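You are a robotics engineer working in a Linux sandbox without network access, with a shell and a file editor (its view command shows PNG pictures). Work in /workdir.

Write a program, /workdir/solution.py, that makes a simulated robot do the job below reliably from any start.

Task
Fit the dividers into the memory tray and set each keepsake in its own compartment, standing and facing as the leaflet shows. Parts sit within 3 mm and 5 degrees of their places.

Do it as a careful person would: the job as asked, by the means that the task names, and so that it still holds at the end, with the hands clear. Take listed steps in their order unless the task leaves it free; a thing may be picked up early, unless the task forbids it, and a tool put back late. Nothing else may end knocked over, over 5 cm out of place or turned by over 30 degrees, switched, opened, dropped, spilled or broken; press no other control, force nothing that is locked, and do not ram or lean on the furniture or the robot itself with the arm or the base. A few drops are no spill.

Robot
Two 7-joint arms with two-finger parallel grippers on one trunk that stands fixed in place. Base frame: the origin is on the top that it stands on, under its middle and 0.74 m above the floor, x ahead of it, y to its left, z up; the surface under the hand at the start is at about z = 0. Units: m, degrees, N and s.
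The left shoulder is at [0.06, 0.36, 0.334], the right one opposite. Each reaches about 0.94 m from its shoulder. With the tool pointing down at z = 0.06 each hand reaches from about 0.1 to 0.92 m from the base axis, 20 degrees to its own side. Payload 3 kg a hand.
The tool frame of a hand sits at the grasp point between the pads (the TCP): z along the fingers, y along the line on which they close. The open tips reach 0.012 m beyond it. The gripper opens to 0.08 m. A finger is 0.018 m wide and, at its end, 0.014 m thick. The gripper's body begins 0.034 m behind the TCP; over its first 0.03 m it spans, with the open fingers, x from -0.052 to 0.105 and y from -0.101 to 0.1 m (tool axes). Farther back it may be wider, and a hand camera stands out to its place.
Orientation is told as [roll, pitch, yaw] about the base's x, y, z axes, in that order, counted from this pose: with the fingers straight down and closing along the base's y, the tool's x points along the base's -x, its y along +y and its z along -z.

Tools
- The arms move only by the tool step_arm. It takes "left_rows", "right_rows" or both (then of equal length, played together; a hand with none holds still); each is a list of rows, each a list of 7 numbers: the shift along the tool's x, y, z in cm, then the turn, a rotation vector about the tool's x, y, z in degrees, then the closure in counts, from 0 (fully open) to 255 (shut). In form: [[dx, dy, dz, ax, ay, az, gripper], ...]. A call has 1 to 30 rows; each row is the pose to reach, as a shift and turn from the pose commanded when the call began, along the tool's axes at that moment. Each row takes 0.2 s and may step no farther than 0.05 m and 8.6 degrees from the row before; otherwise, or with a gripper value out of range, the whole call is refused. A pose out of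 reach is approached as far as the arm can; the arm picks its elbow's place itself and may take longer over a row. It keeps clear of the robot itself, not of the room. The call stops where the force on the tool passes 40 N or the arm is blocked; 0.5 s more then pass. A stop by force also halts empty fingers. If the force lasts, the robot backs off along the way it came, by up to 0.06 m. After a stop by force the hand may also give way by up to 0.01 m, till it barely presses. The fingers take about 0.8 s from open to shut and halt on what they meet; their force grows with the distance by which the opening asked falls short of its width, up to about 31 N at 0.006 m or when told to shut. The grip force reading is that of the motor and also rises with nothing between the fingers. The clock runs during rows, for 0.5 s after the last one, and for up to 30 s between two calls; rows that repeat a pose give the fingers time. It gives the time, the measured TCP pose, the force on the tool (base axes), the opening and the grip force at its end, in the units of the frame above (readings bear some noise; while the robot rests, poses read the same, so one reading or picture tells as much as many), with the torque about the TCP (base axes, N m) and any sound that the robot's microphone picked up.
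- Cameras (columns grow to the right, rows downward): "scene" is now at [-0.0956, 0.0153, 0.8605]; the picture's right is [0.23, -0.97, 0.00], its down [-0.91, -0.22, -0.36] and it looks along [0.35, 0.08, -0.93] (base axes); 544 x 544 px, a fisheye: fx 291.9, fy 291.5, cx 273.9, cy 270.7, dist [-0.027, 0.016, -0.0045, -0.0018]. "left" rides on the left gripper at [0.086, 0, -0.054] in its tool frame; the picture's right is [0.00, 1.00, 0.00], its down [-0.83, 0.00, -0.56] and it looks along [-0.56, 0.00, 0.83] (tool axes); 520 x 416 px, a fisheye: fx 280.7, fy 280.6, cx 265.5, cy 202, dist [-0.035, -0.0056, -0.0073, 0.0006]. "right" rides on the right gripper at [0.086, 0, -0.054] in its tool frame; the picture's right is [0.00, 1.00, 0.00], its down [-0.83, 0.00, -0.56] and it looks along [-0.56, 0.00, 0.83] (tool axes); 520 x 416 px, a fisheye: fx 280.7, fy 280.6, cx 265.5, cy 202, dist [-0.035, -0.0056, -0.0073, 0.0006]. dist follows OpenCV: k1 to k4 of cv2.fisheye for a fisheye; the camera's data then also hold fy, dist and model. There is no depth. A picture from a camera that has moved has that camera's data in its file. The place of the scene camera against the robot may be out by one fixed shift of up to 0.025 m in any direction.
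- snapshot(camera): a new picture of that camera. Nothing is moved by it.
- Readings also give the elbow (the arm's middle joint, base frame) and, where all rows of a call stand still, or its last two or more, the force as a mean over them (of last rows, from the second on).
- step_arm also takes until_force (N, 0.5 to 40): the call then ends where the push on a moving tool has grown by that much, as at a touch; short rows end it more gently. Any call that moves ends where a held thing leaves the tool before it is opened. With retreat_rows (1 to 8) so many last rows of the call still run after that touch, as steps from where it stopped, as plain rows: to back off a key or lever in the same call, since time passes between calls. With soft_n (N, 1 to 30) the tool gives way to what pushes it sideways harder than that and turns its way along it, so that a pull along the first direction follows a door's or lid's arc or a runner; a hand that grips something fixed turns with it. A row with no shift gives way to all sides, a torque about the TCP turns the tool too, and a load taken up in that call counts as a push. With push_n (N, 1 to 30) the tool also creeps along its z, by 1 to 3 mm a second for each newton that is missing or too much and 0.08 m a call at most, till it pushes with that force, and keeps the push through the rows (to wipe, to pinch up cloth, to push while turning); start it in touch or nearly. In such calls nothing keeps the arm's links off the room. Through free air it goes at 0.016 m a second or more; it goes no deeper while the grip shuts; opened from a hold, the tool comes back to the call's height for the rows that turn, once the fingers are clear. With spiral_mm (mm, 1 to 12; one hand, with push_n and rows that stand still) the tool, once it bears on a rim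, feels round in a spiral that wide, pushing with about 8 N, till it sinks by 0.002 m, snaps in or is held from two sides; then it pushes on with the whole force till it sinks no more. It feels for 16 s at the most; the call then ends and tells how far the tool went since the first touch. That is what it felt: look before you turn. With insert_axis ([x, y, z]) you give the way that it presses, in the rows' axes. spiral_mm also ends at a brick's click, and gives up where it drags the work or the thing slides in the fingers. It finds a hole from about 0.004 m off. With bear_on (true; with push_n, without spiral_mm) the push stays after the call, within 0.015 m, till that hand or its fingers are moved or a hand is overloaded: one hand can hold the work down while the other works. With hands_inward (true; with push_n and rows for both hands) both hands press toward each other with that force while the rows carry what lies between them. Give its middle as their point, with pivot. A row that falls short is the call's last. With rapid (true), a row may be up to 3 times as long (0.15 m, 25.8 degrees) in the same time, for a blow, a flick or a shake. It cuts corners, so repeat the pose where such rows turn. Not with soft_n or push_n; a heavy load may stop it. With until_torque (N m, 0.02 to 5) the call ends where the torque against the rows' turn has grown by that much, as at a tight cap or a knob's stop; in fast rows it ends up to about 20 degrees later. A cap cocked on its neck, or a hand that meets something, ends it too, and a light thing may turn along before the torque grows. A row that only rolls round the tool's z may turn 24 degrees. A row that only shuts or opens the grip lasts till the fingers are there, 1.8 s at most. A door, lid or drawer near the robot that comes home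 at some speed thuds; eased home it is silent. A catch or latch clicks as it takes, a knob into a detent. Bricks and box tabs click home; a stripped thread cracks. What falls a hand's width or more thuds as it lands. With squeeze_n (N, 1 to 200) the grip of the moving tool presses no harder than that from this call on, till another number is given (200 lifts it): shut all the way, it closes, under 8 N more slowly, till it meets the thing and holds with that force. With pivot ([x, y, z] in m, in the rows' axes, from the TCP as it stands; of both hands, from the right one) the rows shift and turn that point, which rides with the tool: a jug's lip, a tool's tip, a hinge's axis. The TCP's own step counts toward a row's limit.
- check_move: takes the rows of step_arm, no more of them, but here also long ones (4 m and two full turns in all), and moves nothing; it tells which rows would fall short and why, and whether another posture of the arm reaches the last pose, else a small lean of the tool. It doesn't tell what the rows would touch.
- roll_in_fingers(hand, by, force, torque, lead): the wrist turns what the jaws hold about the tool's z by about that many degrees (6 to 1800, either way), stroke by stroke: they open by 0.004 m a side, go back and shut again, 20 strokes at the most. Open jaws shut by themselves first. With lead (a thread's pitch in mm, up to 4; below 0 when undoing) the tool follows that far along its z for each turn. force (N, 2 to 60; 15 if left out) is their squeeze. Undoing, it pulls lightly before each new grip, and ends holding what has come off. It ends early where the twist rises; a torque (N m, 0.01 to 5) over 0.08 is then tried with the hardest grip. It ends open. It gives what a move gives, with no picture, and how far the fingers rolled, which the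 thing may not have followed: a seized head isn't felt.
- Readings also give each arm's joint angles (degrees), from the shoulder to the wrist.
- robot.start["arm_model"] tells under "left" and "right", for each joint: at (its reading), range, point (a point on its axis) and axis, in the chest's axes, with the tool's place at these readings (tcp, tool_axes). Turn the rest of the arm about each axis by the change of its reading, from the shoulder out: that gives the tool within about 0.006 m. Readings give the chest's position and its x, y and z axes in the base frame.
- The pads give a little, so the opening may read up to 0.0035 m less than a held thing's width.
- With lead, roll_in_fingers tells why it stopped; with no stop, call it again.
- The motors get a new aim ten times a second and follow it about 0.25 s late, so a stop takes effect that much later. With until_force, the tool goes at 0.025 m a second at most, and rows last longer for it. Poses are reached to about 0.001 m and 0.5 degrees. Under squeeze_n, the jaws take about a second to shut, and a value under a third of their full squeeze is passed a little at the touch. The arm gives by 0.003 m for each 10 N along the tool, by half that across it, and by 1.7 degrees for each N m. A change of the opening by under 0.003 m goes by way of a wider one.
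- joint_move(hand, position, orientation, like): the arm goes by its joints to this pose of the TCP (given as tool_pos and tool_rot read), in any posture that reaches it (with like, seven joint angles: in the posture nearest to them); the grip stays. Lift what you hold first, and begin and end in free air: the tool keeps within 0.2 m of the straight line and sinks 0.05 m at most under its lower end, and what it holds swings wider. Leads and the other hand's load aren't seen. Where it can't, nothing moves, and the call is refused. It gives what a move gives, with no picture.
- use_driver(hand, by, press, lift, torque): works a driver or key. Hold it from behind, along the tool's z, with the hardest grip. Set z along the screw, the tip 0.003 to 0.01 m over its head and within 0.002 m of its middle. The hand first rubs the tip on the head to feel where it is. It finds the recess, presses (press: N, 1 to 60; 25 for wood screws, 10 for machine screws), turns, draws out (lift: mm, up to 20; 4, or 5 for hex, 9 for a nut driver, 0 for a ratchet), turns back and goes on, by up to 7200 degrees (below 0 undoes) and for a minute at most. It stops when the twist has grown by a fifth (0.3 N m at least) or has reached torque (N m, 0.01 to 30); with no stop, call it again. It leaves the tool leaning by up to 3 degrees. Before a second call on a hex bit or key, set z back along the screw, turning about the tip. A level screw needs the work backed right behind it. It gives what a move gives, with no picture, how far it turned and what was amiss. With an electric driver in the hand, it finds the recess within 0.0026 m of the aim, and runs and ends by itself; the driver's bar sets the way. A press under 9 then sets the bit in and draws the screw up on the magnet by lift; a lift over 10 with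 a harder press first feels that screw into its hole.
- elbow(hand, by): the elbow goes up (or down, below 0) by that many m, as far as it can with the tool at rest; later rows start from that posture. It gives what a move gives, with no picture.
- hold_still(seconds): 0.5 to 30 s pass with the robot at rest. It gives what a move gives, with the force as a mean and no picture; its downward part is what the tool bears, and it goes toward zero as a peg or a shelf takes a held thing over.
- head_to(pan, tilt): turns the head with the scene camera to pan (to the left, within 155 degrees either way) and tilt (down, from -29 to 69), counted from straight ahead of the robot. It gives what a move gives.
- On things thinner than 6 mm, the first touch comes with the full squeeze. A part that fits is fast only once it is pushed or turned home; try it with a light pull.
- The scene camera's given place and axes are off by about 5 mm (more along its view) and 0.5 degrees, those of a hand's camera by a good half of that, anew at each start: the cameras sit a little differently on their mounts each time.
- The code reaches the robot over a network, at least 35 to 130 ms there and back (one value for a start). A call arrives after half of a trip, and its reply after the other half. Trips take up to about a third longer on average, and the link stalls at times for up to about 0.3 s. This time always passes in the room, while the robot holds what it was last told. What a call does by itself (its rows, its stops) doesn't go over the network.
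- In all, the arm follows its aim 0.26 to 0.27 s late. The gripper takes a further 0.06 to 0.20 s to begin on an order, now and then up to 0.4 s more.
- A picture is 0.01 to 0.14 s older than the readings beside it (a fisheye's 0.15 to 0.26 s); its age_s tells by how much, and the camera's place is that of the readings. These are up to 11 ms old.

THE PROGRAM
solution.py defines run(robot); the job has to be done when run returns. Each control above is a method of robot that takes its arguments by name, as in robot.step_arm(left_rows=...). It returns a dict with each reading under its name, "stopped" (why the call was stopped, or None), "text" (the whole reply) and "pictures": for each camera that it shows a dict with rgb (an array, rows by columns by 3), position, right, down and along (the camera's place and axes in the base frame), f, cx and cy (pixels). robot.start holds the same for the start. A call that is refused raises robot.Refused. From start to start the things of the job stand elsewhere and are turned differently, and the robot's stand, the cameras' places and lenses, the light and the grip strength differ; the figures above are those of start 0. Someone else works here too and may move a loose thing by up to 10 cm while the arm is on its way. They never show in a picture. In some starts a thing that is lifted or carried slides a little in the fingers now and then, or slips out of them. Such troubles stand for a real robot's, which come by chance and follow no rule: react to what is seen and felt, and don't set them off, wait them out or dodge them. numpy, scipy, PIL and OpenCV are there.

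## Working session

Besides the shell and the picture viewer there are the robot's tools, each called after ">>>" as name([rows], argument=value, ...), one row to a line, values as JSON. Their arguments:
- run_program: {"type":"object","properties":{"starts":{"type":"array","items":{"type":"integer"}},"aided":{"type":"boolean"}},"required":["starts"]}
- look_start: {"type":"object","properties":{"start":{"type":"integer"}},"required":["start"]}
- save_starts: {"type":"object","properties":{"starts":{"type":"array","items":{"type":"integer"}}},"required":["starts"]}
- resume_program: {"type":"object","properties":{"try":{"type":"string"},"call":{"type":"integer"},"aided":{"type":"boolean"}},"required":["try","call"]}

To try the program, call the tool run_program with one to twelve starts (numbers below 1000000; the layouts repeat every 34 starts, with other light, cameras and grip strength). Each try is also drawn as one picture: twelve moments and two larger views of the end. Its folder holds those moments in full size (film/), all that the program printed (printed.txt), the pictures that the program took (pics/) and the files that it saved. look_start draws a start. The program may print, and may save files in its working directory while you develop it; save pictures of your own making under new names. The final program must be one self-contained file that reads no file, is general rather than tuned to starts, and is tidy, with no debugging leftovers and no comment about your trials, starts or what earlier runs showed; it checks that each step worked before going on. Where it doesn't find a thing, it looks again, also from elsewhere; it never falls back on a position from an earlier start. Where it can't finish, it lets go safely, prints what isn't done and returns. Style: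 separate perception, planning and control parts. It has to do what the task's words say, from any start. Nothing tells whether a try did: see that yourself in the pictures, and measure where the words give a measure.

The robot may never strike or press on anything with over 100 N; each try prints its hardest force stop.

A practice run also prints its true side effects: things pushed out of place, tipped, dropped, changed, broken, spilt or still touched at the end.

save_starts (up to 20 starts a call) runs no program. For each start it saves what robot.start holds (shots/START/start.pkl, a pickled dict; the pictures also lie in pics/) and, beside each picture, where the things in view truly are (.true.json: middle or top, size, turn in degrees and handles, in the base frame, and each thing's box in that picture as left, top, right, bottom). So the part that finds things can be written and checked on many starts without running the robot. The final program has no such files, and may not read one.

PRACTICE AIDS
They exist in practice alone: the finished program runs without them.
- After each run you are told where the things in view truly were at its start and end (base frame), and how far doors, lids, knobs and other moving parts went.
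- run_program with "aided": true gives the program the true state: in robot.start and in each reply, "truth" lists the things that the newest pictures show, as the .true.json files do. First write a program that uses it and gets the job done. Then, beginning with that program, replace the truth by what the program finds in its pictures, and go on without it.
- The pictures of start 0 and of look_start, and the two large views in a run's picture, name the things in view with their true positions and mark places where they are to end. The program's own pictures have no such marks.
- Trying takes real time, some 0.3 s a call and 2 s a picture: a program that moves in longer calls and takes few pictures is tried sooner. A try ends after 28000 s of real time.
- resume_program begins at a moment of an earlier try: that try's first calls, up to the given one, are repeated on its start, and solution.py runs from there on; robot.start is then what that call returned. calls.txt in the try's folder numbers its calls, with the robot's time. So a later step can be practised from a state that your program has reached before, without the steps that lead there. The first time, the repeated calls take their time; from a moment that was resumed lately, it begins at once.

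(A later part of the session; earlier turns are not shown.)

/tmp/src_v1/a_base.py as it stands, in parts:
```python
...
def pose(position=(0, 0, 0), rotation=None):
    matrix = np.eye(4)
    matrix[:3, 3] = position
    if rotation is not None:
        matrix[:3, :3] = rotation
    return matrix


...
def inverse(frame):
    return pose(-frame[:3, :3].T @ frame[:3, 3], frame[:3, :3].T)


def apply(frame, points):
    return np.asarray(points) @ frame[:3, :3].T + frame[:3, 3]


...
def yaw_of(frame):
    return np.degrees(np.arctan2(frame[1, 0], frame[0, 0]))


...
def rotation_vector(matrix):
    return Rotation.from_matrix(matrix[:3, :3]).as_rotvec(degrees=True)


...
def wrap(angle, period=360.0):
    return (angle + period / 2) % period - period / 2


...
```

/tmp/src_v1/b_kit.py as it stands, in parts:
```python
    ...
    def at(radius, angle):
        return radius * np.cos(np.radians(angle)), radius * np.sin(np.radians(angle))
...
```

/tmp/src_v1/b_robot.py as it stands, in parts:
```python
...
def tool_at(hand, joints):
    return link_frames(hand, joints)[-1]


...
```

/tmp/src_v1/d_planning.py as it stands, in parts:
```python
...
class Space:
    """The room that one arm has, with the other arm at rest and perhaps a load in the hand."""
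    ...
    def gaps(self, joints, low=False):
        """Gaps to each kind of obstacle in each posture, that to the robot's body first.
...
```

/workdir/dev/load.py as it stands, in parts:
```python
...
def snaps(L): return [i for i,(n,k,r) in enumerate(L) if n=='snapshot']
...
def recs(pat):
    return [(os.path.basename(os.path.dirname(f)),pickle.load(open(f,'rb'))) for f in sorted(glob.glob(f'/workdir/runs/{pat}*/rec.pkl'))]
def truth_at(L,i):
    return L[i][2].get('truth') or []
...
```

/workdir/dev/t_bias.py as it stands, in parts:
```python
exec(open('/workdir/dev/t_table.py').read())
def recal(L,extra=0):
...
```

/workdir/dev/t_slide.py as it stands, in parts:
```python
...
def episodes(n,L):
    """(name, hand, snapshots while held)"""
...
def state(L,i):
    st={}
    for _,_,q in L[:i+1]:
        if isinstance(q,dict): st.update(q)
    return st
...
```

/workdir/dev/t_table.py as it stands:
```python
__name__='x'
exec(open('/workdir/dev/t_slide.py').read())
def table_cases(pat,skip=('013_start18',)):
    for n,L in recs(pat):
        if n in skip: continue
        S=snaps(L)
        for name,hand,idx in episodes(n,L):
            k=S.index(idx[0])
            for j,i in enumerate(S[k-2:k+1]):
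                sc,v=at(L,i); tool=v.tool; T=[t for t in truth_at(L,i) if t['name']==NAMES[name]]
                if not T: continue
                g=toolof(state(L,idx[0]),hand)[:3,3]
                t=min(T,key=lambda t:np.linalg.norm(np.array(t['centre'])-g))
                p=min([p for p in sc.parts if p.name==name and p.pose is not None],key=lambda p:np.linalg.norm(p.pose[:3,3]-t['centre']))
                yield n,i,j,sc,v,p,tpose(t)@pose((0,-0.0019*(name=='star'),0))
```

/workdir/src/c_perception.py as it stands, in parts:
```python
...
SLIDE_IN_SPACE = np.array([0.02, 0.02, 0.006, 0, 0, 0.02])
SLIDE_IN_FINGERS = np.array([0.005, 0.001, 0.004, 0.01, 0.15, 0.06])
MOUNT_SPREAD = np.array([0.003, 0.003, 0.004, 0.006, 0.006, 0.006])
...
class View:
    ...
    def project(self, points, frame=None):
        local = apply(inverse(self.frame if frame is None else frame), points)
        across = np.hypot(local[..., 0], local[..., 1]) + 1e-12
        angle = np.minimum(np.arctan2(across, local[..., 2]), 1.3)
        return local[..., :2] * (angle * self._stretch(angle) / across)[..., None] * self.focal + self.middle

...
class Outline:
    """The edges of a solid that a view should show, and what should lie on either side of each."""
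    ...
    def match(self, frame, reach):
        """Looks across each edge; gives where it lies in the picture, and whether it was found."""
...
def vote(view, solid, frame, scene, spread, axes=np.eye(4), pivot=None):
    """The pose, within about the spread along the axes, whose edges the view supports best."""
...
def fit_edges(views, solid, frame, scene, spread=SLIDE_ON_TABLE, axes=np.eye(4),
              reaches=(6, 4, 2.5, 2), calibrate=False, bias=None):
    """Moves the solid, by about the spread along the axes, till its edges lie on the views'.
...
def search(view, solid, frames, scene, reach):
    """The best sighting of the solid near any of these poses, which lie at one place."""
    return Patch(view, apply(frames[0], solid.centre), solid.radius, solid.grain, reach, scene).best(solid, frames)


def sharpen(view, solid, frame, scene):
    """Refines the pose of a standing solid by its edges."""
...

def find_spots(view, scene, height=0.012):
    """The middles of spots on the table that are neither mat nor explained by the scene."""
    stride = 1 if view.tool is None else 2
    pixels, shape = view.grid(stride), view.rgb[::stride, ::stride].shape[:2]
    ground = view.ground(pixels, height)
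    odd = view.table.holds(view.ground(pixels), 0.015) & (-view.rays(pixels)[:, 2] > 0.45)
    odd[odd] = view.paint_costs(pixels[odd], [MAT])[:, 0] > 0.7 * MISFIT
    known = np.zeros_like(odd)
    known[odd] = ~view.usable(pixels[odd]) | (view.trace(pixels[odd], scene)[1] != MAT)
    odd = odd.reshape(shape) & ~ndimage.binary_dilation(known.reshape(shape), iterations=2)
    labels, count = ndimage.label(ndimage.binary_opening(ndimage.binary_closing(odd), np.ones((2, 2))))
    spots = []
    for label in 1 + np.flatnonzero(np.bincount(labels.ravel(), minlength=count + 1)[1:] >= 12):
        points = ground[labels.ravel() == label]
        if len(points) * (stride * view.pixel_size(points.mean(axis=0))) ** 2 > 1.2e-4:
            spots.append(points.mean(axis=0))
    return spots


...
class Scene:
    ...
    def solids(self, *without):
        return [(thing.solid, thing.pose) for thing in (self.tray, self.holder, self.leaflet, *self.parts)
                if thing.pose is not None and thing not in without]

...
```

```bash
cd /workdir; python - <<'E'
s=open('src/c_perception.py').read()
s=s.replace('''def find_spots(''','''class Held:
    """A thing in the fingers. Its edges as they looked when it was gripped show how it has slid since."""

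    def __init__(self, view, solid, frame, scene):
        self.solid, self.pose = solid, inverse(view.tool) @ frame
        outline = Outline(view, solid, frame, scene)
        pixels, found = outline.match(frame, 2)
        misses = np.sum((pixels - view.project(apply(frame, outline.points))) * outline.across, axis=1)
        self.bias = np.zeros(len(solid.edge_points))
        self.bias[outline.index] = misses * found

    def measure(self, view, scene):
        """The thing's pose in the tool's frame, and the share of its edges that lie so."""
        tool, solid = view.tool, self.solid
        frame = tool @ self.pose
        stay = fit_edges([view], solid, frame, scene, SETTLING, tool, (2, 2), bias=self.bias)
        voted = vote(view, solid, frame, scene, SLIDE_IN_FINGERS, tool, tool[:3, 3])
        slid = fit_edges([view], solid, voted, scene, 2 * SETTLING, tool, (3, 2, 2), bias=self.bias)
        self.dbg = stay, slid, voted  # dbg
        frame, share = slid if slid[1] > stay[1] + 0.06 else stay
        return inverse(tool) @ frame, share


def find_spots(''')
s=s.replace("SLIDE_IN_FINGERS = np.array([0.005, 0.001, 0.004, 0.01, 0.15, 0.06])","SLIDE_IN_FINGERS = np.array([0.0015, 0.0002, 0.004, 0, 0.08, 0.02])\nSETTLING = np.array([0.0002, 0.0002, 0.0005, 0, 0.005, 0.006])")
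open('src/c_perception.py','w').write(s)
E
cat > dev/t_hand.py <<'E'
exec(open('/workdir/dev/t_table.py').read())
rows={}
def rel(L,i,name,tool):
    T=[t for t in truth_at(L,i) if t['name']==NAMES[name]]
    if not T: return None
    t=min(T,key=lambda t:np.linalg.norm(np.array(t['centre'])-tool[:3,3]))
    return np.array([*apply(inverse(tool),t['centre'])*1000,-wrap(t['yaw']-yaw_of(tool),180)])
for n,L in recs(sys.argv[1]):
    for name,hand,idx in episodes(n,L):
        if len(sys.argv)>2 and not re.search(sys.argv[2],name): continue
        if len(idx)<4: continue
        sc,v=at(L,idx[0]); p=min([p for p in sc.parts if p.name==name and p.pose is not None],key=lambda p:np.linalg.norm(p.pose[:3,3]-v.tool[:3,3]))
        s=sharpen(v,p.solid,p.pose,sc.solids(p)); H=Held(v,p.solid,s.pose,sc.solids(p)); H0=H.pose; r0=rel(L,idx[0],name,v.tool); out=[]
        for i in idx[1:4]:
            sc2,v=at(L,i); p2=sc2.parts[sc.parts.index(p)]
            H.pose,share=H.measure(v,sc2.solids(p2))
            d=(apply(H.pose,p.solid.centre)-apply(H0,p.solid.centre))*1000; rv=rotation_vector(H.pose@inverse(H0)); r=rel(L,i,name,v.tool)
            tr='' if r is None or r0 is None or (np.abs(r-r0)[:3].max()<1.5 and abs(wrap((r-r0)[3],180))<2) else f'[{(r-r0)[0]:.0f},{(r-r0)[2]:.0f},y{wrap((r-r0)[3],180):.0f}]'
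            out.append(f"{d[0]:4.1f},{d[2]:4.1f} p{rv[1]:4.1f} y{rv[2]:4.1f} e{H.dbg[0][1]*100:.0f}/{H.dbg[1][1]*100:.0f}{tr}")
        rows.setdefault(name,[]).append(f'{n[9:]}:{idx[0]} '+' | '.join(out))
for k,v in rows.items():
    for x in v: print(f'{k[:7]:7s}',x)
E
export OMP_NUM_THREADS=1 OPENBLAS_NUM_THREADS=1; python dev/t_hand.py 013 divider > /tmp/h1.txt & python dev/t_hand.py 013 '^(?!.*divider)' > /tmp/h2.txt; wait; cat /tmp/h1.txt /tmp/h2.txt
```

```text
long di 18:49  0.0,-0.0 p-0.1 y 0.0 e92/94 | -0.1,-0.0 p-0.1 y 0.0 e94/93 | -0.0,-0.1 p-0.1 y 0.0 e92/89
long di 18:83 -1.0,-3.2 p 3.9 y 0.0 e38/60[5,31,y1] |  0.4,22.0 p12.3 y 0.0 e54/94[2,24,y0] |  3.4,28.8 p18.2 y-0.3 e80/92[4,28,y-0]
long di 22:49 -0.0, 0.0 p-0.1 y-0.0 e77/79 | -0.0,-0.1 p-0.0 y-0.1 e96/97 |  0.1,-0.1 p 0.0 y-0.1 e96/96
long di 22:82 -0.1,-0.0 p-0.4 y 0.0 e81/83 |  0.2,-0.2 p-0.3 y-0.0 e86/91[1,2,y-0] |  0.6,-0.2 p 0.8 y 0.0 e90/93[1,3,y0]
long di 31:49 -0.0,-0.0 p-0.1 y 0.1 e85/89 | -0.0, 0.1 p-0.0 y 0.1 e93/93 | -0.0,-0.1 p 0.1 y 0.1 e91/90
long di 31:82 -0.0, 0.0 p 0.1 y 0.0 e75/76 |  0.0,-0.0 p 0.1 y-0.0 e94/94 |  0.0,-0.1 p 0.1 y-0.0 e88/91
long di 33:48 -0.0, 0.0 p-0.0 y 0.1 e83/82 | -0.1, 0.0 p-0.1 y 0.1 e90/95 | -0.1,-0.0 p-0.1 y 0.1 e99/95
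long di 33:81 -0.1, 0.5 p 0.0 y-0.1 e76/75 | -0.0, 0.6 p 0.0 y-0.1 e91/87 |  0.0, 0.8 p 0.1 y-0.2 e91/97
short d 18:116  0.0, 0.1 p-0.0 y 0.1 e88/90 |  0.1, 0.1 p-0.1 y 0.2 e89/89 |  0.1, 0.1 p-0.1 y 0.2 e88/87
short d 18:147 -0.0, 0.9 p-0.0 y-0.0 e86/87 | -0.0, 0.7 p 0.0 y 0.1 e94/94 |  0.1, 0.5 p 0.1 y 0.1 e91/91
short d 18:180 -0.0, 0.1 p-0.0 y 0.0 e88/88 |  0.0, 0.2 p-0.1 y 0.1 e96/97 | -0.0, 0.4 p-0.7 y 0.0 e96/94
short d 22:113  0.0, 0.1 p-0.0 y-0.0 e86/88 |  0.1,-0.3 p-0.0 y 0.0 e80/82 |  0.1,-0.3 p-0.0 y-0.1 e90/89
short d 22:144 -0.1, 0.1 p-0.0 y-0.0 e96/96 | -0.1, 0.3 p-0.1 y-0.1 e89/91 | -0.0, 0.3 p-0.1 y-0.1 e88/88
short d 22:177 -0.0, 0.0 p-0.0 y-0.0 e90/90 | -0.1,-0.1 p 0.0 y 0.1 e77/74 | -0.1, 0.1 p-0.2 y 0.1 e88/91
short d 31:115 -0.0, 0.1 p-0.0 y 0.1 e85/88 |  0.0, 0.1 p 0.1 y 0.1 e86/88 |  0.3,-0.0 p 0.1 y 0.0 e95/97
short d 31:146 -0.0, 1.3 p-0.0 y-0.0 e84/84 |  0.2, 1.2 p 0.0 y-0.0 e95/97 |  0.2, 1.0 p 0.1 y-0.1 e90/86
short d 31:179 -0.1, 2.1 p 0.1 y 0.0 e84/78 | -0.0, 2.0 p 2.3 y-0.1 e97/97 |  0.2, 1.1 p 2.4 y-0.1 e90/91[0,2,y-0]
short d 33:122 -0.0, 1.0 p 0.0 y-0.0 e99/99 |  0.4, 4.1 p 2.8 y 0.1 e85/93[0,5,y-0] |  0.3, 4.0 p 2.8 y 0.1 e94/94[0,4,y-0]
short d 33:155 -0.1, 2.7 p-0.0 y 0.0 e97/97 |  0.1, 0.7 p-0.0 y 0.1 e99/76 |  0.1, 0.6 p-0.0 y 0.1 e98/96
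beach p 18:231  0.0, 0.1 p 0.1 y-0.0 e87/88 |  0.1, 0.2 p 0.1 y 0.0 e84/83 |  0.1, 0.1 p 0.1 y-0.0 e84/84
beach p 22:213  0.0, 0.2 p 0.1 y 0.0 e90/90 |  0.1, 0.2 p 0.0 y 0.0 e86/86 | -0.0, 0.2 p 0.0 y 0.1 e88/88
beach p 31:214  0.0,-0.1 p-0.0 y 0.0 e85/85 |  0.2,-0.2 p 0.3 y 0.1 e85/86 |  0.2,-0.2 p 0.2 y 0.1 e89/89
beach p 33:194 -0.1,-0.0 p 0.0 y-0.0 e84/84 | -0.0,-0.2 p 0.0 y-0.1 e84/84 | -0.1,-0.2 p 0.1 y-0.1 e85/85
star    18:258 -0.2,-0.0 p-0.0 y 0.1 e92/92 | -0.2, 0.0 p-0.0 y 0.1 e83/83 | -0.2,-0.1 p 0.0 y-0.4 e78/69
star    22:243 -0.9, 0.4 p-0.6 y-0.1 e90/93 |  1.8, 3.8 p-0.7 y 0.4 e13/76[2,3,y0] |  1.8, 3.7 p-0.8 y 0.5 e70/76[2,3,y-0]
star    31:244  0.0, 0.1 p-0.0 y 0.0 e85/86 | -0.0, 0.2 p 0.7 y 0.1 e79/83 | -0.0, 0.2 p 0.6 y 0.0 e74/77
star    33:223 -0.2, 0.1 p 0.0 y-0.0 e83/87 | -0.2, 0.3 p 0.6 y-0.1 e75/76 | -0.2, 0.1 p 0.6 y 0.0 e75/72
lightho 18:284  0.0,-0.0 p 0.0 y-0.0 e94/94 |  0.1, 0.1 p 0.0 y-0.0 e89/89 |  0.0, 0.1 p 0.1 y-0.0 e92/91
lightho 22:272 -0.3, 0.3 p 0.3 y 0.0 e79/80 | -0.3, 0.0 p 0.2 y 0.0 e80/81 | -0.3, 0.2 p 0.2 y-0.0 e74/76
lightho 31:275  0.0,-0.1 p 0.0 y 0.0 e89/88 |  0.1,-0.1 p 0.0 y 0.0 e85/85 |  0.1, 0.0 p-0.0 y 0.0 e87/87
lightho 33:249 -0.0, 0.1 p 0.1 y-0.0 e83/86 | -0.0,-0.1 p 0.1 y-0.0 e85/85 | -0.1, 0.1 p 0.1 y-0.0 e84/83
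boat    18:310 -0.5, 0.2 p-0.0 y-0.1 e75/76 | -0.5, 0.4 p-0.1 y-0.5 e72/71 | -0.5, 0.3 p-0.1 y-0.5 e78/70
boat    22:299 -0.0, 0.1 p-0.1 y 0.0 e85/86 | -0.0,-0.1 p-0.1 y 0.1 e76/78 | -0.1, 0.1 p-0.1 y 0.0 e80/80
boat    31:348 -0.1,-0.1 p-0.1 y-0.0 e87/87 | -0.0,-0.0 p-0.1 y-0.1 e76/78 | -0.0,-0.2 p-0.1 y-0.1 e79/78
boat    33:276  0.0, 0.1 p 0.0 y-0.1 e89/89 |  0.0, 0.1 p 0.0 y-0.1 e85/85 |  0.0, 0.1 p 0.0 y-0.0 e89/90
compass 18:339  0.0,-0.2 p-0.5 y-0.1 e92/91 | -0.0,-0.0 p 0.1 y-0.0 e91/91 |  0.0,-0.2 p 0.0 y-0.0 e91/92
compass 22:329  0.0,-0.0 p 0.0 y-0.0 e90/89 | -0.0, 0.2 p 0.5 y-0.1 e88/88 |  0.1, 0.0 p 0.4 y-0.1 e89/88
compass 31:380  0.0,-0.1 p-0.0 y-0.0 e87/86 |  0.0, 0.0 p-0.0 y-0.0 e84/84 |  0.2,-0.0 p 0.4 y-0.0 e77/79
compass 33:305  0.0, 0.1 p-0.0 y 0.0 e81/82 |  0.1, 3.1 p-0.2 y 0.9 e15/90[-1,3,y2] |  0.1, 3.3 p-0.2 y 0.9 e87/87[-0,3,y1]
heart   18:369 -0.0, 0.0 p-0.0 y 0.0 e95/96 | -0.2,-0.3 p-0.2 y 0.1 e95/97 | -0.2,-0.3 p-0.2 y 0.1 e92/90
heart   22:359 -0.0, 0.0 p 0.0 y 0.0 e92/93 | -0.0,-0.0 p 0.0 y 0.0 e92/93 | -0.0, 0.0 p 0.3 y 0.0 e91/90
heart   31:409 -0.0, 0.1 p 0.0 y 0.0 e79/79 |  0.1,-0.3 p-0.1 y 0.1 e88/86 |  0.0,-0.3 p-0.1 y 0.1 e87/87
heart   33:332  0.9,-0.0 p 0.5 y-2.7 e88/87[1,-0,y-2] |  1.0,-0.1 p 0.4 y-2.7 e81/86[1,0,y-3] |  1.0,-0.4 p 0.4 y-2.7 e87/87[1,-0,y-3]
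beach h 18:398  0.1,-0.2 p-0.0 y 0.0 e95/100 |  0.1,-0.5 p-1.1 y 0.0 e97/95 |  0.2,-0.6 p-1.1 y 0.1 e97/96
beach h 22:388 -0.1,-0.3 p-0.0 y 0.1 e95/95 | -0.0, 0.0 p-0.0 y 0.1 e96/96 | -0.0,-0.2 p-1.7 y 0.1 e89/91
beach h 31:439 -0.0,-0.1 p 0.0 y 0.0 e98/98 |  0.0, 0.2 p 2.7 y 0.1 e97/92 |  0.3,-0.6 p-0.3 y 0.3 e88/94
beach h 33:359 -0.0,-0.0 p-0.0 y-0.0 e100/100 |  0.2,-0.2 p 0.1 y-0.1 e99/99 |  0.2,-0.1 p 0.0 y-0.1 e90/95
sand bo 18:424 -0.1,-0.0 p-0.0 y 0.0 e81/81 | -0.0, 0.2 p 0.0 y 0.0 e79/81 |  0.2, 0.1 p 0.1 y 0.0 e81/80
sand bo 22:416  0.1,-0.0 p 0.0 y-0.0 e90/83 |  0.2, 0.0 p 0.2 y-0.0 e82/72 |  0.2,-0.1 p 0.2 y-0.0 e82/78
sand bo 31:469 -0.6, 0.1 p-1.0 y-0.0 e82/81 | -0.6, 1.3 p-1.0 y-0.0 e77/74 | -0.6, 1.3 p-1.0 y-0.0 e74/71
sand bo 33:386 -0.1,-0.1 p-0.2 y-0.0 e72/74 | -0.1,-0.0 p-0.2 y-0.0 e78/78 | -0.1,-0.1 p-0.2 y-0.0 e78/80
pail    18:510 -0.0,-0.0 p 0.1 y 0.0 e90/91 | -0.1,-0.4 p 2.1 y-0.6 e76/85 | -0.1,-0.5 p 2.1 y-0.6 e100/91
pail    22:471  0.0, 0.0 p-0.0 y 0.0 e79/75 |  0.1,-0.2 p 2.0 y 1.2 e68/79 |  0.2,-0.2 p 1.9 y 1.2 e67/70
pail    31:533 -0.1, 0.1 p 0.0 y-0.0 e94/95 | -0.1, 0.1 p 0.0 y-0.0 e85/84 | -0.1, 0.1 p 0.1 y-0.0 e80/84
pail    33:448 -0.0,-0.1 p 0.0 y-0.0 e94/95 |  0.5,-0.3 p 0.1 y 0.0 e84/88 | -0.5, 0.1 p 1.7 y 0.9 e72/86
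sunset  22:442 -0.1, 0.2 p 0.1 y 0.0 e93/93 |  0.3, 3.9 p 0.3 y-0.2 e39/86[-0,5,y-0] | -0.0, 4.0 p 0.4 y-0.1 e84/84[-0,5,y-1]
sunset  31:499 -0.1, 0.2 p-0.0 y 0.0 e90/90 | -0.1, 0.2 p 0.0 y 0.1 e84/86 | -0.1, 0.3 p 0.1 y 0.1 e88/88
sunset  33:413 -0.0, 0.1 p 0.2 y-0.0 e91/91 |  0.0,-0.1 p-0.1 y-0.0 e78/79 | -0.0,-0.0 p 0.0 y-0.1 e86/86
```

```bash
cd /workdir; cat > /tmp/t.py <<'E'
exec(open('/workdir/dev/t_table.py').read())
for n,L in recs('013'):
    for i,(c,k,r) in enumerate(L):
        if c=='joint_move' and (isinstance(r,str) or (n=='013_start31' and 351<i<355)):
            st=state(L,i-1); h=k['hand']; a=np.array(st[h+'_joint angles']); b=np.array(k['like']); sc=at(L,[s for s in snaps(L) if s<i][-1])[0]
            g=Space(sc,h).gaps(np.linspace(a,b,12))
            print(n,i,h,isinstance(r,str),a.round(0),b.round(0),np.array(st[h+'_tool_pos']).round(2),np.round(k['position'],2),g.min(0).round(3), (tool_at(h,np.linspace(a,b,6))[:,2,3]).round(3))
t=[(r['t']-state(L,i-1)['t']) for i,(c,k,r) in enumerate(L[:200]) if c=='joint_move' and isinstance(r,dict)]; print(np.mean(t),np.max(t))
E
python /tmp/t.py
```

```text
013_start31 308 right True [  32.   20.  -64.  149. -140.  -28.   41.] [ 43.   8. -24. 141. -81.  11. -10.] [ 0.33 -0.46  0.1 ] [ 0.54 -0.15  0.17] [0.075 0.11  0.128 0.021 0.104 0.019] [0.102 0.097 0.104 0.12  0.143 0.169]
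013_start31 330 right True [  30.   19.  -62.  148. -142.  -28.   43.] [ 42.   8. -23. 140. -82.  11. -10.] [ 0.33 -0.46  0.1 ] [ 0.54 -0.15  0.17] [0.076 0.111 0.125 0.022 0.104 0.019] [0.102 0.098 0.105 0.122 0.145 0.171]
013_start31 352 right False [  29.   19.  -62.  149. -142.  -27.   42.] [  35.   13.  -42.  145. -112.   -8.   16.] [ 0.32 -0.47  0.1 ] [ 0.48 -0.33  0.11] [0.074 0.109 0.121 0.022 0.099 0.119] [0.102 0.098 0.098 0.1   0.106 0.113]
013_start31 353 right False [  37.   13.  -44.  146. -106.   -8.   10.] [ 42.   8. -23. 141. -82.  11. -10.] [ 0.48 -0.33  0.11] [ 0.54 -0.15  0.17] [0.096 0.131 0.277 0.038 0.206 0.018] [0.113 0.122 0.132 0.144 0.158 0.172]
013_start31 354 right False [ 41.   8. -22. 140. -82.  11. -10.] [ 48.  11. -11. 139. -41.  20. -25.] [ 0.54 -0.15  0.17] [ 0.48 -0.03  0.15] [0.142 0.177 0.321 0.073 0.186 0.03 ] [0.172 0.169 0.165 0.16  0.155 0.148]
013_start33 105 right True [ 45.  16.   4. 136.  -2.  28. -46.] [ 70.  34.   5. 110.   0.  21. -11.] [0.39 0.02 0.11] [0.24 0.29 0.1 ] [-0.002  0.236  0.298  0.029  0.072  0.116] [0.107 0.107 0.107 0.107 0.106 0.105]
2.8454545454545443 12.799999999999997
```

```bash
cd /workdir; ls -la . src dev runs | head -150; wc -l src/*.py; cat build.sh
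```

```text
.:
total 120
drwxr-xr-x  9 agent agent  4096 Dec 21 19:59 .
drwxr-xr-x 22 root  root   4096 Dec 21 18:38 ..
drwxr-xr-x  2 agent agent  4096 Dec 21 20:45 __pycache__
-rwxr-xr-x  1 agent agent   139 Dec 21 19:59 build.sh
drwxr-xr-x  2 agent agent  4096 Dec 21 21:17 dev
drwxr-xr-x  2 agent agent  4096 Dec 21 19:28 pics
drwxr-xr-x 16 agent agent  4096 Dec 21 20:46 runs
drwxr-xr-x 42 agent agent  4096 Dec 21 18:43 shots
-rw-r--r--  1 agent agent 77685 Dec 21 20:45 solution.py
drwxr-xr-x  2 agent agent  4096 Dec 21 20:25 src
drwxr-xr-x  3 agent agent  4096 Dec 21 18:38 start0
-rw-r--r--  1 agent agent   240 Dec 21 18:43 truth_all.py

dev:
total 152
drwxr-xr-x 2 agent agent 4096 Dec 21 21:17 .
drwxr-xr-x 9 agent agent 4096 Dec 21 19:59 ..
-rw-r--r-- 1 agent agent 1568 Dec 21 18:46 cam.py
-rw-r--r-- 1 agent agent  528 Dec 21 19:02 kin0.py
-rw-r--r-- 1 agent agent 4856 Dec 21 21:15 load.py
-rw-r--r-- 1 agent agent  211 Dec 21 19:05 paint0.py
-rw-r--r-- 1 agent agent 4283 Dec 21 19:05 percep0.py
-rw-r--r-- 1 agent agent 1342 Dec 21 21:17 t_bias.py
-rw-r--r-- 1 agent agent 1606 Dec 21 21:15 t_cell.py
-rw-r--r-- 1 agent agent 1061 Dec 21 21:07 t_drop.py
-rw-r--r-- 1 agent agent  904 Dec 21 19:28 t_furn.py
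-rw-r--r-- 1 agent agent 1519 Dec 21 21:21 t_hand.py
-rw-r--r-- 1 agent agent  481 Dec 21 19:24 t_ik.py
-rw-r--r-- 1 agent agent  897 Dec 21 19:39 t_look.py
-rw-r--r-- 1 agent agent 1856 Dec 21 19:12 t_paint.py
-rw-r--r-- 1 agent agent 2204 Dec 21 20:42 t_plan.py
-rw-r--r-- 1 agent agent 1311 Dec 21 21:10 t_see.py
-rw-r--r-- 1 agent agent 1612 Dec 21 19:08 t_shape.py
-rw-r--r-- 1 agent agent  355 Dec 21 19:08 t_shape2.py
-rw-r--r-- 1 agent agent 1420 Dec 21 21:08 t_slide.py
-rw-r--r-- 1 agent agent 1321 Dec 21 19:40 t_surv.py
-rw-r--r-- 1 agent agent  779 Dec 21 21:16 t_table.py
-rw-r--r-- 1 agent agent 2539 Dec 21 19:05 t_tray.py
-rw-r--r-- 1 agent agent  628 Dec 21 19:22 t_wall.py
-rw-r--r-- 1 agent agent  240 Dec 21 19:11 truth_all.py
-rw-r--r-- 1 agent agent 1565 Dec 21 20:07 wrap.py
-rw-r--r-- 1 agent agent 1535 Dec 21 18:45 x1.py
-rw-r--r-- 1 agent agent 1776 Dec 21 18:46 x2.py
-rw-r--r-- 1 agent agent 1173 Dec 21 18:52 x3.py
-rw-r--r-- 1 agent agent 2471 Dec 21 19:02 x4.py
-rw-r--r-- 1 agent agent 1226 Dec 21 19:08 x5.py
-rw-r--r-- 1 agent agent  742 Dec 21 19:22 x6.py
-rw-r--r-- 1 agent agent 1640 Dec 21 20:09 x7.py
-rw-r--r-- 1 agent agent  511 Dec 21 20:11 x8.py
-rw-r--r-- 1 agent agent  851 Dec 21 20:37 x9.py
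-rw-r--r-- 1 agent agent 1633 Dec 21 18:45 xlib.py

runs:
total 64
drwxr-xr-x 16 agent agent 4096 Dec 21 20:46 .
drwxr-xr-x  9 agent agent 4096 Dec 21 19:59 ..
drwxr-xr-x  4 agent agent 4096 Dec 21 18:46 003_start0
drwxr-xr-x  4 agent agent 4096 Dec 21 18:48 004_start0
drwxr-xr-x  4 agent agent 4096 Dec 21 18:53 005_start0
drwxr-xr-x  4 agent agent 4096 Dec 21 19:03 006_start0
drwxr-xr-x  4 agent agent 4096 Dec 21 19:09 007_start0
drwxr-xr-x  4 agent agent 4096 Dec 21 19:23 008_start0
drwxr-xr-x  4 agent agent 4096 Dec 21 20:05 009_start18
drwxr-xr-x  4 agent agent 4096 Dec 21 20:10 010_start8
drwxr-xr-x  4 agent agent 4096 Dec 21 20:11 011_start8
drwxr-xr-x  4 agent agent 4096 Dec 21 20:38 012_start8
drwxr-xr-x  4 agent agent 4096 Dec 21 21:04 013_start18
drwxr-xr-x  4 agent agent 4096 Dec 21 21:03 013_start22
drwxr-xr-x  4 agent agent 4096 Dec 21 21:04 013_start31
drwxr-xr-x  4 agent agent 4096 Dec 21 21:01 013_start33

src:
total 104
drwxr-xr-x 2 agent agent  4096 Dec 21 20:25 .
drwxr-xr-x 9 agent agent  4096 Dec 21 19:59 ..
-rw-r--r-- 1 agent agent  6824 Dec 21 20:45 a_base.py
-rw-r--r-- 1 agent agent  8863 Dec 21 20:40 b_kit.py
-rw-r--r-- 1 agent agent  6039 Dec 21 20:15 b_robot.py
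-rw-r--r-- 1 agent agent 25704 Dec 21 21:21 c_perception.py
-rw-r--r-- 1 agent agent 17209 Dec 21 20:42 d_planning.py
-rw-r--r-- 1 agent agent  4844 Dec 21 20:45 e_control.py
-rw-r--r-- 1 agent agent 10815 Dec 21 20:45 f_task.py
  177 src/a_base.py
  170 src/b_kit.py
  102 src/b_robot.py
  480 src/c_perception.py
  333 src/d_planning.py
  106 src/e_control.py
  215 src/f_task.py
 1583 total
#!/bin/sh
cd /workdir; cat src/*.py > solution.py; [ "$1" = final ] || cat dev/wrap.py $1 >> solution.py; python -m py_compile solution.py
```

```bash
cd /workdir; cat src/a_base.py src/b_kit.py
```

```text
"""Fits the dividers into the memory tray and sets each keepsake in its compartment.

Parts of this file:
  geometry    poses and solids
  the kit     shapes of the things, and where the leaflet wants them
  perception  cameras, finding things, fitting their shapes to pictures
  planning    arm postures, clearance, paths, choice of hand and grip
  control     guarded motions of the robot
  the job     the steps in the leaflet's order, each checked before the next

Lengths are in metres (in millimetres where shapes are written down), angles in degrees,
poses are 4 x 4 matrices in the base frame.
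"""
from dataclasses import dataclass, field, replace
from itertools import product

import cv2
import numpy as np
from scipy import ndimage
from scipy.optimize import least_squares, linear_sum_assignment
from scipy.sparse.csgraph import dijkstra
from scipy.spatial import ConvexHull
from scipy.spatial.transform import Rotation

MM = 1e-3
HANDS = ("left", "right")


# ======================================================================================
# Geometry
# ======================================================================================

def turn(axis, degrees):
    """Rotation matrices about "x", "y" or "z", one for each angle."""
    k = "xyz".index(axis)
    i, j = (k + 1) % 3, (k + 2) % 3
    angle = np.radians(degrees)
    matrix = np.zeros(np.shape(angle) + (3, 3))
    matrix[..., k, k] = 1
    matrix[..., i, i] = matrix[..., j, j] = np.cos(angle)
    matrix[..., j, i] = np.sin(angle)
    matrix[..., i, j] = -np.sin(angle)
    return matrix


def pose(position=(0, 0, 0), rotation=None):
    matrix = np.eye(4)
    matrix[:3, 3] = position
    if rotation is not None:
        matrix[:3, :3] = rotation
    return matrix


def flat_pose(x, y, yaw=0.0, z=0.0):
    return pose((x, y, z), turn("z", yaw))


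def twist(vector):
    """The pose of a shift (m) and a rotation vector (rad)."""
    return pose(vector[:3], Rotation.from_rotvec(vector[3:]).as_matrix())


def inverse(frame):
    return pose(-frame[:3, :3].T @ frame[:3, 3], frame[:3, :3].T)


def apply(frame, points):
    return np.asarray(points) @ frame[:3, :3].T + frame[:3, 3]


def raised(frame, height):
    return pose((0, 0, height)) @ frame


def yaw_of(frame):
    return np.degrees(np.arctan2(frame[1, 0], frame[0, 0]))


def tilt_of(frame):
    return np.degrees(np.arccos(np.clip(frame[2, 2], -1, 1)))


def rotation_vector(matrix):
    return Rotation.from_matrix(matrix[:3, :3]).as_rotvec(degrees=True)


def difference(a, b):
    """Distance and angle between two poses."""
    return np.linalg.norm(a[:3, 3] - b[:3, 3]), np.linalg.norm(rotation_vector(inverse(a) @ b))


def nearest(frames, frame):
    return min(frames, key=lambda other: difference(other, frame)[1])


def wrap(angle, period=360.0):
    return (angle + period / 2) % period - period / 2


def unit(vector):
    return vector / (np.linalg.norm(vector, axis=-1, keepdims=True) + 1e-12)


def box(x, y, z):
    """Corners of a box from its ranges along the three axes."""
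    return np.array(list(product(x, y, z)), float)


def prism(outline, bottom, top):
    return np.array([(x, y, z) for x, y in outline for z in (bottom, top)], float)


def circle(radius, centre=(0, 0), sides=24):
    angles = np.linspace(0, 2 * np.pi, sides, endpoint=False)
    return np.column_stack([np.cos(angles), np.sin(angles)]) * radius + centre


def lathe(*rings, sides=24):
    """Corners of a round body from (radius, height) pairs."""
    return np.array([(x, y, z) for radius, z in rings for x, y in circle(radius, sides=sides)])


class Solid:
    """A union of convex pieces, each given as (paint, corners in mm)."""

    def __init__(self, *pieces, spacing=1.5):
        planes, paints, starts, points, tangents = [], [], [], [], []
        for paint, corners in pieces:
            hull = ConvexHull(corners * MM)
            _, first, face_of = np.unique(hull.equations.round(6), axis=0,
                                          return_index=True, return_inverse=True)
            starts.append(len(planes))
            planes.extend(hull.equations[first])
            paints.extend([PAINT_NAMES.index(paint)] * len(first))
            for facet, k in product(range(len(hull.simplices)), range(3)):
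                if face_of[facet] < face_of[hull.neighbors[facet, k]]:
                    a, b = hull.points[np.delete(hull.simplices[facet], k)]
                    count = int(round(np.linalg.norm(b - a) / (spacing * MM)))
                    points.extend(a + (b - a) * (i + 0.5) / count for i in range(count))
                    tangents.extend([unit(b - a)] * count)
        self.planes, self.paints, self.starts = np.array(planes), np.array(paints), np.array(starts)
        self.piece_of = np.searchsorted(self.starts, np.arange(len(planes)), side="right") - 1
        _, distinct = np.unique((np.array(points) / (0.4 * MM)).round(), axis=0, return_index=True)
        self.edge_points = np.array(points)[distinct]
        self.edge_tangents = np.array(tangents)[distinct]
        corners = np.vstack([corners for _, corners in pieces]) * MM
        self.corners = corners[ConvexHull(corners).vertices]
        self.low, self.high = corners.min(0), corners.max(0)
        self.centre = (self.low + self.high) / 2
        self.radius = np.linalg.norm(corners - self.centre, axis=1).max()
        self.grain = min(self.radius / 18, (self.high - self.low).min() / 2.5)   # a step that resolves its shape
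        self.reach = np.linalg.norm(corners, axis=1).max()

    def cast(self, origin, rays):
        """Distance to the first face that each ray meets (inf for none), and that face."""
        depth, face = np.full(len(rays), np.inf), np.zeros(len(rays), int)
        offset = self.centre - origin
        near = np.flatnonzero(offset @ offset - (rays @ offset) ** 2 < self.radius ** 2)
        if len(near):
            slope = rays[near] @ self.planes[:, :3].T
            slope[np.abs(slope) < 1e-9] = 1e-9
            reach = -(self.planes[:, :3] @ origin + self.planes[:, 3]) / slope
            entries = np.where(slope < 0, reach, -np.inf)
            enter = np.maximum.reduceat(entries, self.starts, axis=1)
            leave = np.minimum.reduceat(np.where(slope > 0, reach, np.inf), self.starts, axis=1)
            enter[(enter > leave) | (enter < 0)] = np.inf
            piece = enter.argmin(axis=1)
            depth[near] = enter.min(axis=1)
            face[near] = np.where(self.piece_of == piece[:, None], entries, -np.inf).argmax(axis=1)
        return depth, face

    def distance(self, points):
        """About how far the points are from the solid; below 0 inside."""
        heights = points @ self.planes[:, :3].T + self.planes[:, 3]
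        return np.maximum.reduceat(heights, self.starts, axis=-1).min(axis=-1)


# ======================================================================================
# The kit
# ======================================================================================

# Colours of upward faces as a camera without a colour cast sees them beside the mat.
PAINTS = {
    "mat": (61, 80, 101), "walnut": (90, 68, 51), "lining": (184, 172, 150), "slot": (45, 34, 24),
    "pink": (174, 128, 143), "card": (70, 92, 124), "beech": (152, 128, 100), "oak": (100, 76, 55),
    "paper": (165, 160, 155), "white": (180, 176, 168), "navy": (42, 62, 108), "sky": (105, 134, 161),
    "sea": (67, 109, 117), "sand": (156, 136, 111), "orange": (148, 88, 56), "dusk": (70, 55, 66),
    "glow": (144, 98, 70), "yellow": (177, 148, 47), "red": (145, 48, 51), "teal": (40, 88, 90),
    "green": (62, 108, 62), "purple": (46, 30, 70), "brass": (106, 93, 56), "needle": (42, 44, 48),
    "glass": (134, 117, 90), "cork": (108, 82, 58), "hidden": (0, 0, 0),
}
PAINT_NAMES = list(PAINTS)
MAT, HIDDEN = PAINT_NAMES.index("mat"), PAINT_NAMES.index("hidden")

PITCH = 62          # from one compartment to the next, mm
FLOOR, RIM = 10, 34  # heights of the tray's floor and of its rim and fitted dividers, mm
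SLOT_WIDTH, SLOT_DEPTH = 4.8, 4.6
GROOVES = (-84, -42, 0, 42, 84)   # across the holder, mm
GROOVE_FLOOR = 6


def print_on(paint, outline, height, layer=1):
    """A flat print on a top face."""
    return paint, prism(outline, height - 0.5, height + 0.03 * layer)


def rectangle(x, y):
    return list(product(x, y))


def tray_solid(slots):
    half, deep = SLOT_WIDTH / 2, SLOT_DEPTH
    pieces = [("lining", box((-122, 122), (-91, 91), (0, FLOOR))),
              print_on("pink", rectangle((-58, -4), (35, 89)), FLOOR),
              print_on("card", rectangle((66, 120), (-89, -35)), FLOOR)]
    for s in (-1, 1):
        pieces += [("walnut", box((-135, 135), (91 * s, 104 * s), (0, RIM))),
                   ("walnut", box((122 * s, 135 * s), (-91, 91), (0, RIM)))]
        if slots:
            pieces += [("slot", box((x - half, x + half), (90.97 * s, (91 + deep) * s), (FLOOR, RIM + 0.03)))
                       for x in (-PITCH, 0, PITCH)]
            pieces += [("slot", box((121.97 * s, (122 + deep) * s), (y - half, y + half), (FLOOR, RIM + 0.03)))
                       for y in (-PITCH / 2, PITCH / 2)]
    return Solid(*pieces, spacing=3)


def divider_solid(length, notches, whole, notched):
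    """A strip that is whole over one range of heights and notched over the other."""
    ends = [-length / 2, *(x + side for x in notches for side in (-2.4, 2.4)), length / 2]
    teeth = [("beech", box(ends[i:i + 2], (-2, 2), notched)) for i in range(0, len(ends), 2)]
    return Solid(("beech", box((-length / 2, length / 2), (-2, 2), whole)), *teeth, spacing=2)


def holder_solid(loaded):
    pieces = [("oak", box((-60, 60), (y + 2.5 * s, y + 9 * s), (GROOVE_FLOOR, 15)))
              for y in GROOVES for s in (-1, 1)]
    if loaded:
        pieces += [("beech", box((-95, 95), (y - 2, y + 2), (GROOVE_FLOOR, GROOVE_FLOOR + 24))) for y in GROOVES]
    return Solid(("oak", box((-60, 60), (-100, 100), (0, GROOVE_FLOOR))), *pieces, spacing=4)


def photo_solid(frame_paint, x, y, bands):
    """A framed photo of half sizes x and y; bands are (paint, lower edge, upper edge)."""
    return Solid((frame_paint, box((-x, x), (-y, y), (0, 16.5))),
                 print_on("white", rectangle((2 - x, x - 2), (2 - y, y - 2)), 16.5),
                 *(print_on(paint, rectangle((4.5 - x, x - 4.5), edges), 16.5, 2) for paint, *edges in bands))


def pointed(paint, angles, tip, root, spread, bottom, top):
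    """Kites from the middle outward, such as the points of a star."""
    def at(radius, angle):
        return radius * np.cos(np.radians(angle)), radius * np.sin(np.radians(angle))
    return [(paint, prism([(0, 0), at(root, a - spread), at(tip, a), at(root, a + spread)], bottom, top))
            for a in angles]


HALF_HEART = [(0, -15.5), (4.5, -10.3), (13.5, -2.5), (17.3, 2.5), (19, 8), (17.8, 13), (14.3, 16.3),
              (9, 17.4), (4, 15.5), (0, 10)]

TRAY = tray_solid(slots=True)
HOLDER, LOADED_HOLDER = holder_solid(loaded=False), holder_solid(loaded=True)
LEAFLET = Solid(("paper", np.vstack([box((-210, 210), (-96, 96), (0,)), box((-210, 210), (38, 42), (265,))])),
                spacing=10)
LONG_DIVIDER = divider_solid(252, (-PITCH, 0, PITCH), whole=(0, 12), notched=(12, 24))
SHORT_DIVIDER = divider_solid(190, (-PITCH / 2, PITCH / 2), whole=(12, 24), notched=(0, 12))
BEACH_PHOTO = photo_solid("navy", 22, 17, [("sand", -12.5, -7), ("sea", -7, 2), ("sky", 2, 12.5)])
SUNSET_PHOTO = photo_solid("orange", 17, 22, [("dusk", -17.5, -3), ("glow", -3, 9), ("dusk", 9, 17.5)])
STAR = Solid(*pointed("yellow", range(90, 450, 72), 20, 10.8, 36, 0, 16))
HEART = Solid(*(("red", prism([(s * x, y) for x, y in HALF_HEART], 0, 16)) for s in (-1, 1)))
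COMPASS = Solid(("brass", lathe((18, 0), (18, 14.5), (16.7, 16))), print_on("white", circle(15.2), 16),
                *pointed("needle", range(0, 360, 90), 14.3, 3.3, 45, 15.5, 16.06))
BOAT = Solid(("teal", prism([(-21, 0), (21, 0), *rectangle((-10, 10), (-11, 11))], 0, 13)),
             ("white", box((-8, 8), (-6, 6), (13, 22))), ("teal", lathe((3, 22), (3, 30), sides=10)))
HUT = Solid(("green", np.vstack([box((-15, 15), (-13.8, 13.8), (0, 22)), box((0,), (-13.8, 13.8), (33,))])),
            ("white", box((-5, 5), (-14, 14), (0, 18))))
PAIL = Solid(("purple", lathe((12.3, 0), (16.5, 27))))
BOTTLE = Solid(("glass", lathe((12.3, 0), (12.3, 23.5), (6.8, 30.5))),
               ("glass", lathe((6.6, 30.5), (6.6, 35.5), sides=16)),
               ("cork", lathe((5.5, 35.5), (5.8, 41), sides=16)))
LIGHTHOUSE = Solid(("white", lathe((13, 0), (12.3, 7), sides=16)), ("red", lathe((12.3, 7), (11.4, 15), sides=16)),
                   ("white", lathe((11.4, 15), (9.7, 31), sides=16)), ("white", lathe((11, 31), (11, 33), sides=16)),
                   ("red", lathe((5.5, 33), (5.5, 40), sides=12)), ("red", lathe((7.5, 40), (0.2, 46), sides=12)))


@dataclass(frozen=True)
class Grip:
    """A way to hold a thing, in its own frame (mm): the pads close along y turned by angle."""
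    width: float
    tips: float      # height of the fingertips over the thing's base
    angle: float = 0
    x: float = 0
    y: float = 0
    cost: float = 0  # of a grip that is only second best


@dataclass(eq=False)
class Thing:
    name: str
    solid: Solid
    period: int = 360    # the turn after which it looks the same
    pose: np.ndarray = None

    def alike(self, frame):
        """The poses that can't be told from this one."""
        return [frame @ flat_pose(0, 0, angle) for angle in range(0, 360, self.period)]


@dataclass(eq=False)
class Part(Thing):
    place: np.ndarray = None    # in the tray's frame
    grips: tuple = ()
    fitted: bool = False

    @property
    def is_divider(self):
        return self.solid in (LONG_DIVIDER, SHORT_DIVIDER)


ROUND = 45        # the period of a round thing: the steps in which grips on it are tried
OVERHANG = 79     # how far a held divider reaches out under the hand's camera, mm


def leaflet_steps():
    """The parts, in the order in which the leaflet has them fitted."""
    def part(name, solid, period, column, row, *grips, yaw=0):
        place = flat_pose(column * PITCH * MM, row * PITCH * MM, yaw, FLOOR * MM)
        if 180 % period:
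            grips += tuple(replace(grip, angle=grip.angle + 180) for grip in grips)
        return Part(name, solid, period, place=place, grips=grips)

    long_grips, short_grips = ([Grip(4, 12, x=OVERHANG - half), Grip(4, 12, x=33 - half, cost=2.5),
                                Grip(4, 12, x=half - 33, cost=5)] for half in (126, 95))
    return [
        *(part("long divider", LONG_DIVIDER, 180, 0, row, *long_grips) for row in (0.5, -0.5)),
        *(part("short divider", SHORT_DIVIDER, 180, column, 0, *short_grips, yaw=90) for column in (-1, 0, 1)),
        part("beach photo", BEACH_PHOTO, 360, -1.5, 1, Grip(34, 10), Grip(44, 10, 90, cost=0.5)),
        part("star", STAR, 72, 0.5, 1, Grip(35, 9.5, y=2.5)),
        part("lighthouse", LIGHTHOUSE, ROUND, 1.5, 1, Grip(22, 20)),
        part("boat", BOAT, 180, -1.5, 0, Grip(12, 15), Grip(16, 15, 90, cost=1)),
        part("compass", COMPASS, 90, -0.5, 0, Grip(36, 9), Grip(36, 9, 30), Grip(36, 9, 60)),
        part("heart", HEART, 360, 0.5, 0, Grip(33, 9, 41, -3.3, 3.8), Grip(33, 9, -41, 3.3, 3.8),
             Grip(38, 9, 90, y=7, cost=1), Grip(33, 9, y=1, cost=2)),
        part("beach hut", HUT, 180, 1.5, 0, Grip(28, 24), Grip(30, 14, 90, cost=1)),
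        part("sand bottle", BOTTLE, ROUND, -1.5, -1, Grip(24.6, 14)),
        part("sunset photo", SUNSET_PHOTO, 360, -0.5, -1, Grip(34, 10, 90), Grip(44, 10, cost=0.5)),
        part("pail", PAIL, ROUND, 0.5, -1, Grip(33, 20)),
    ]
```

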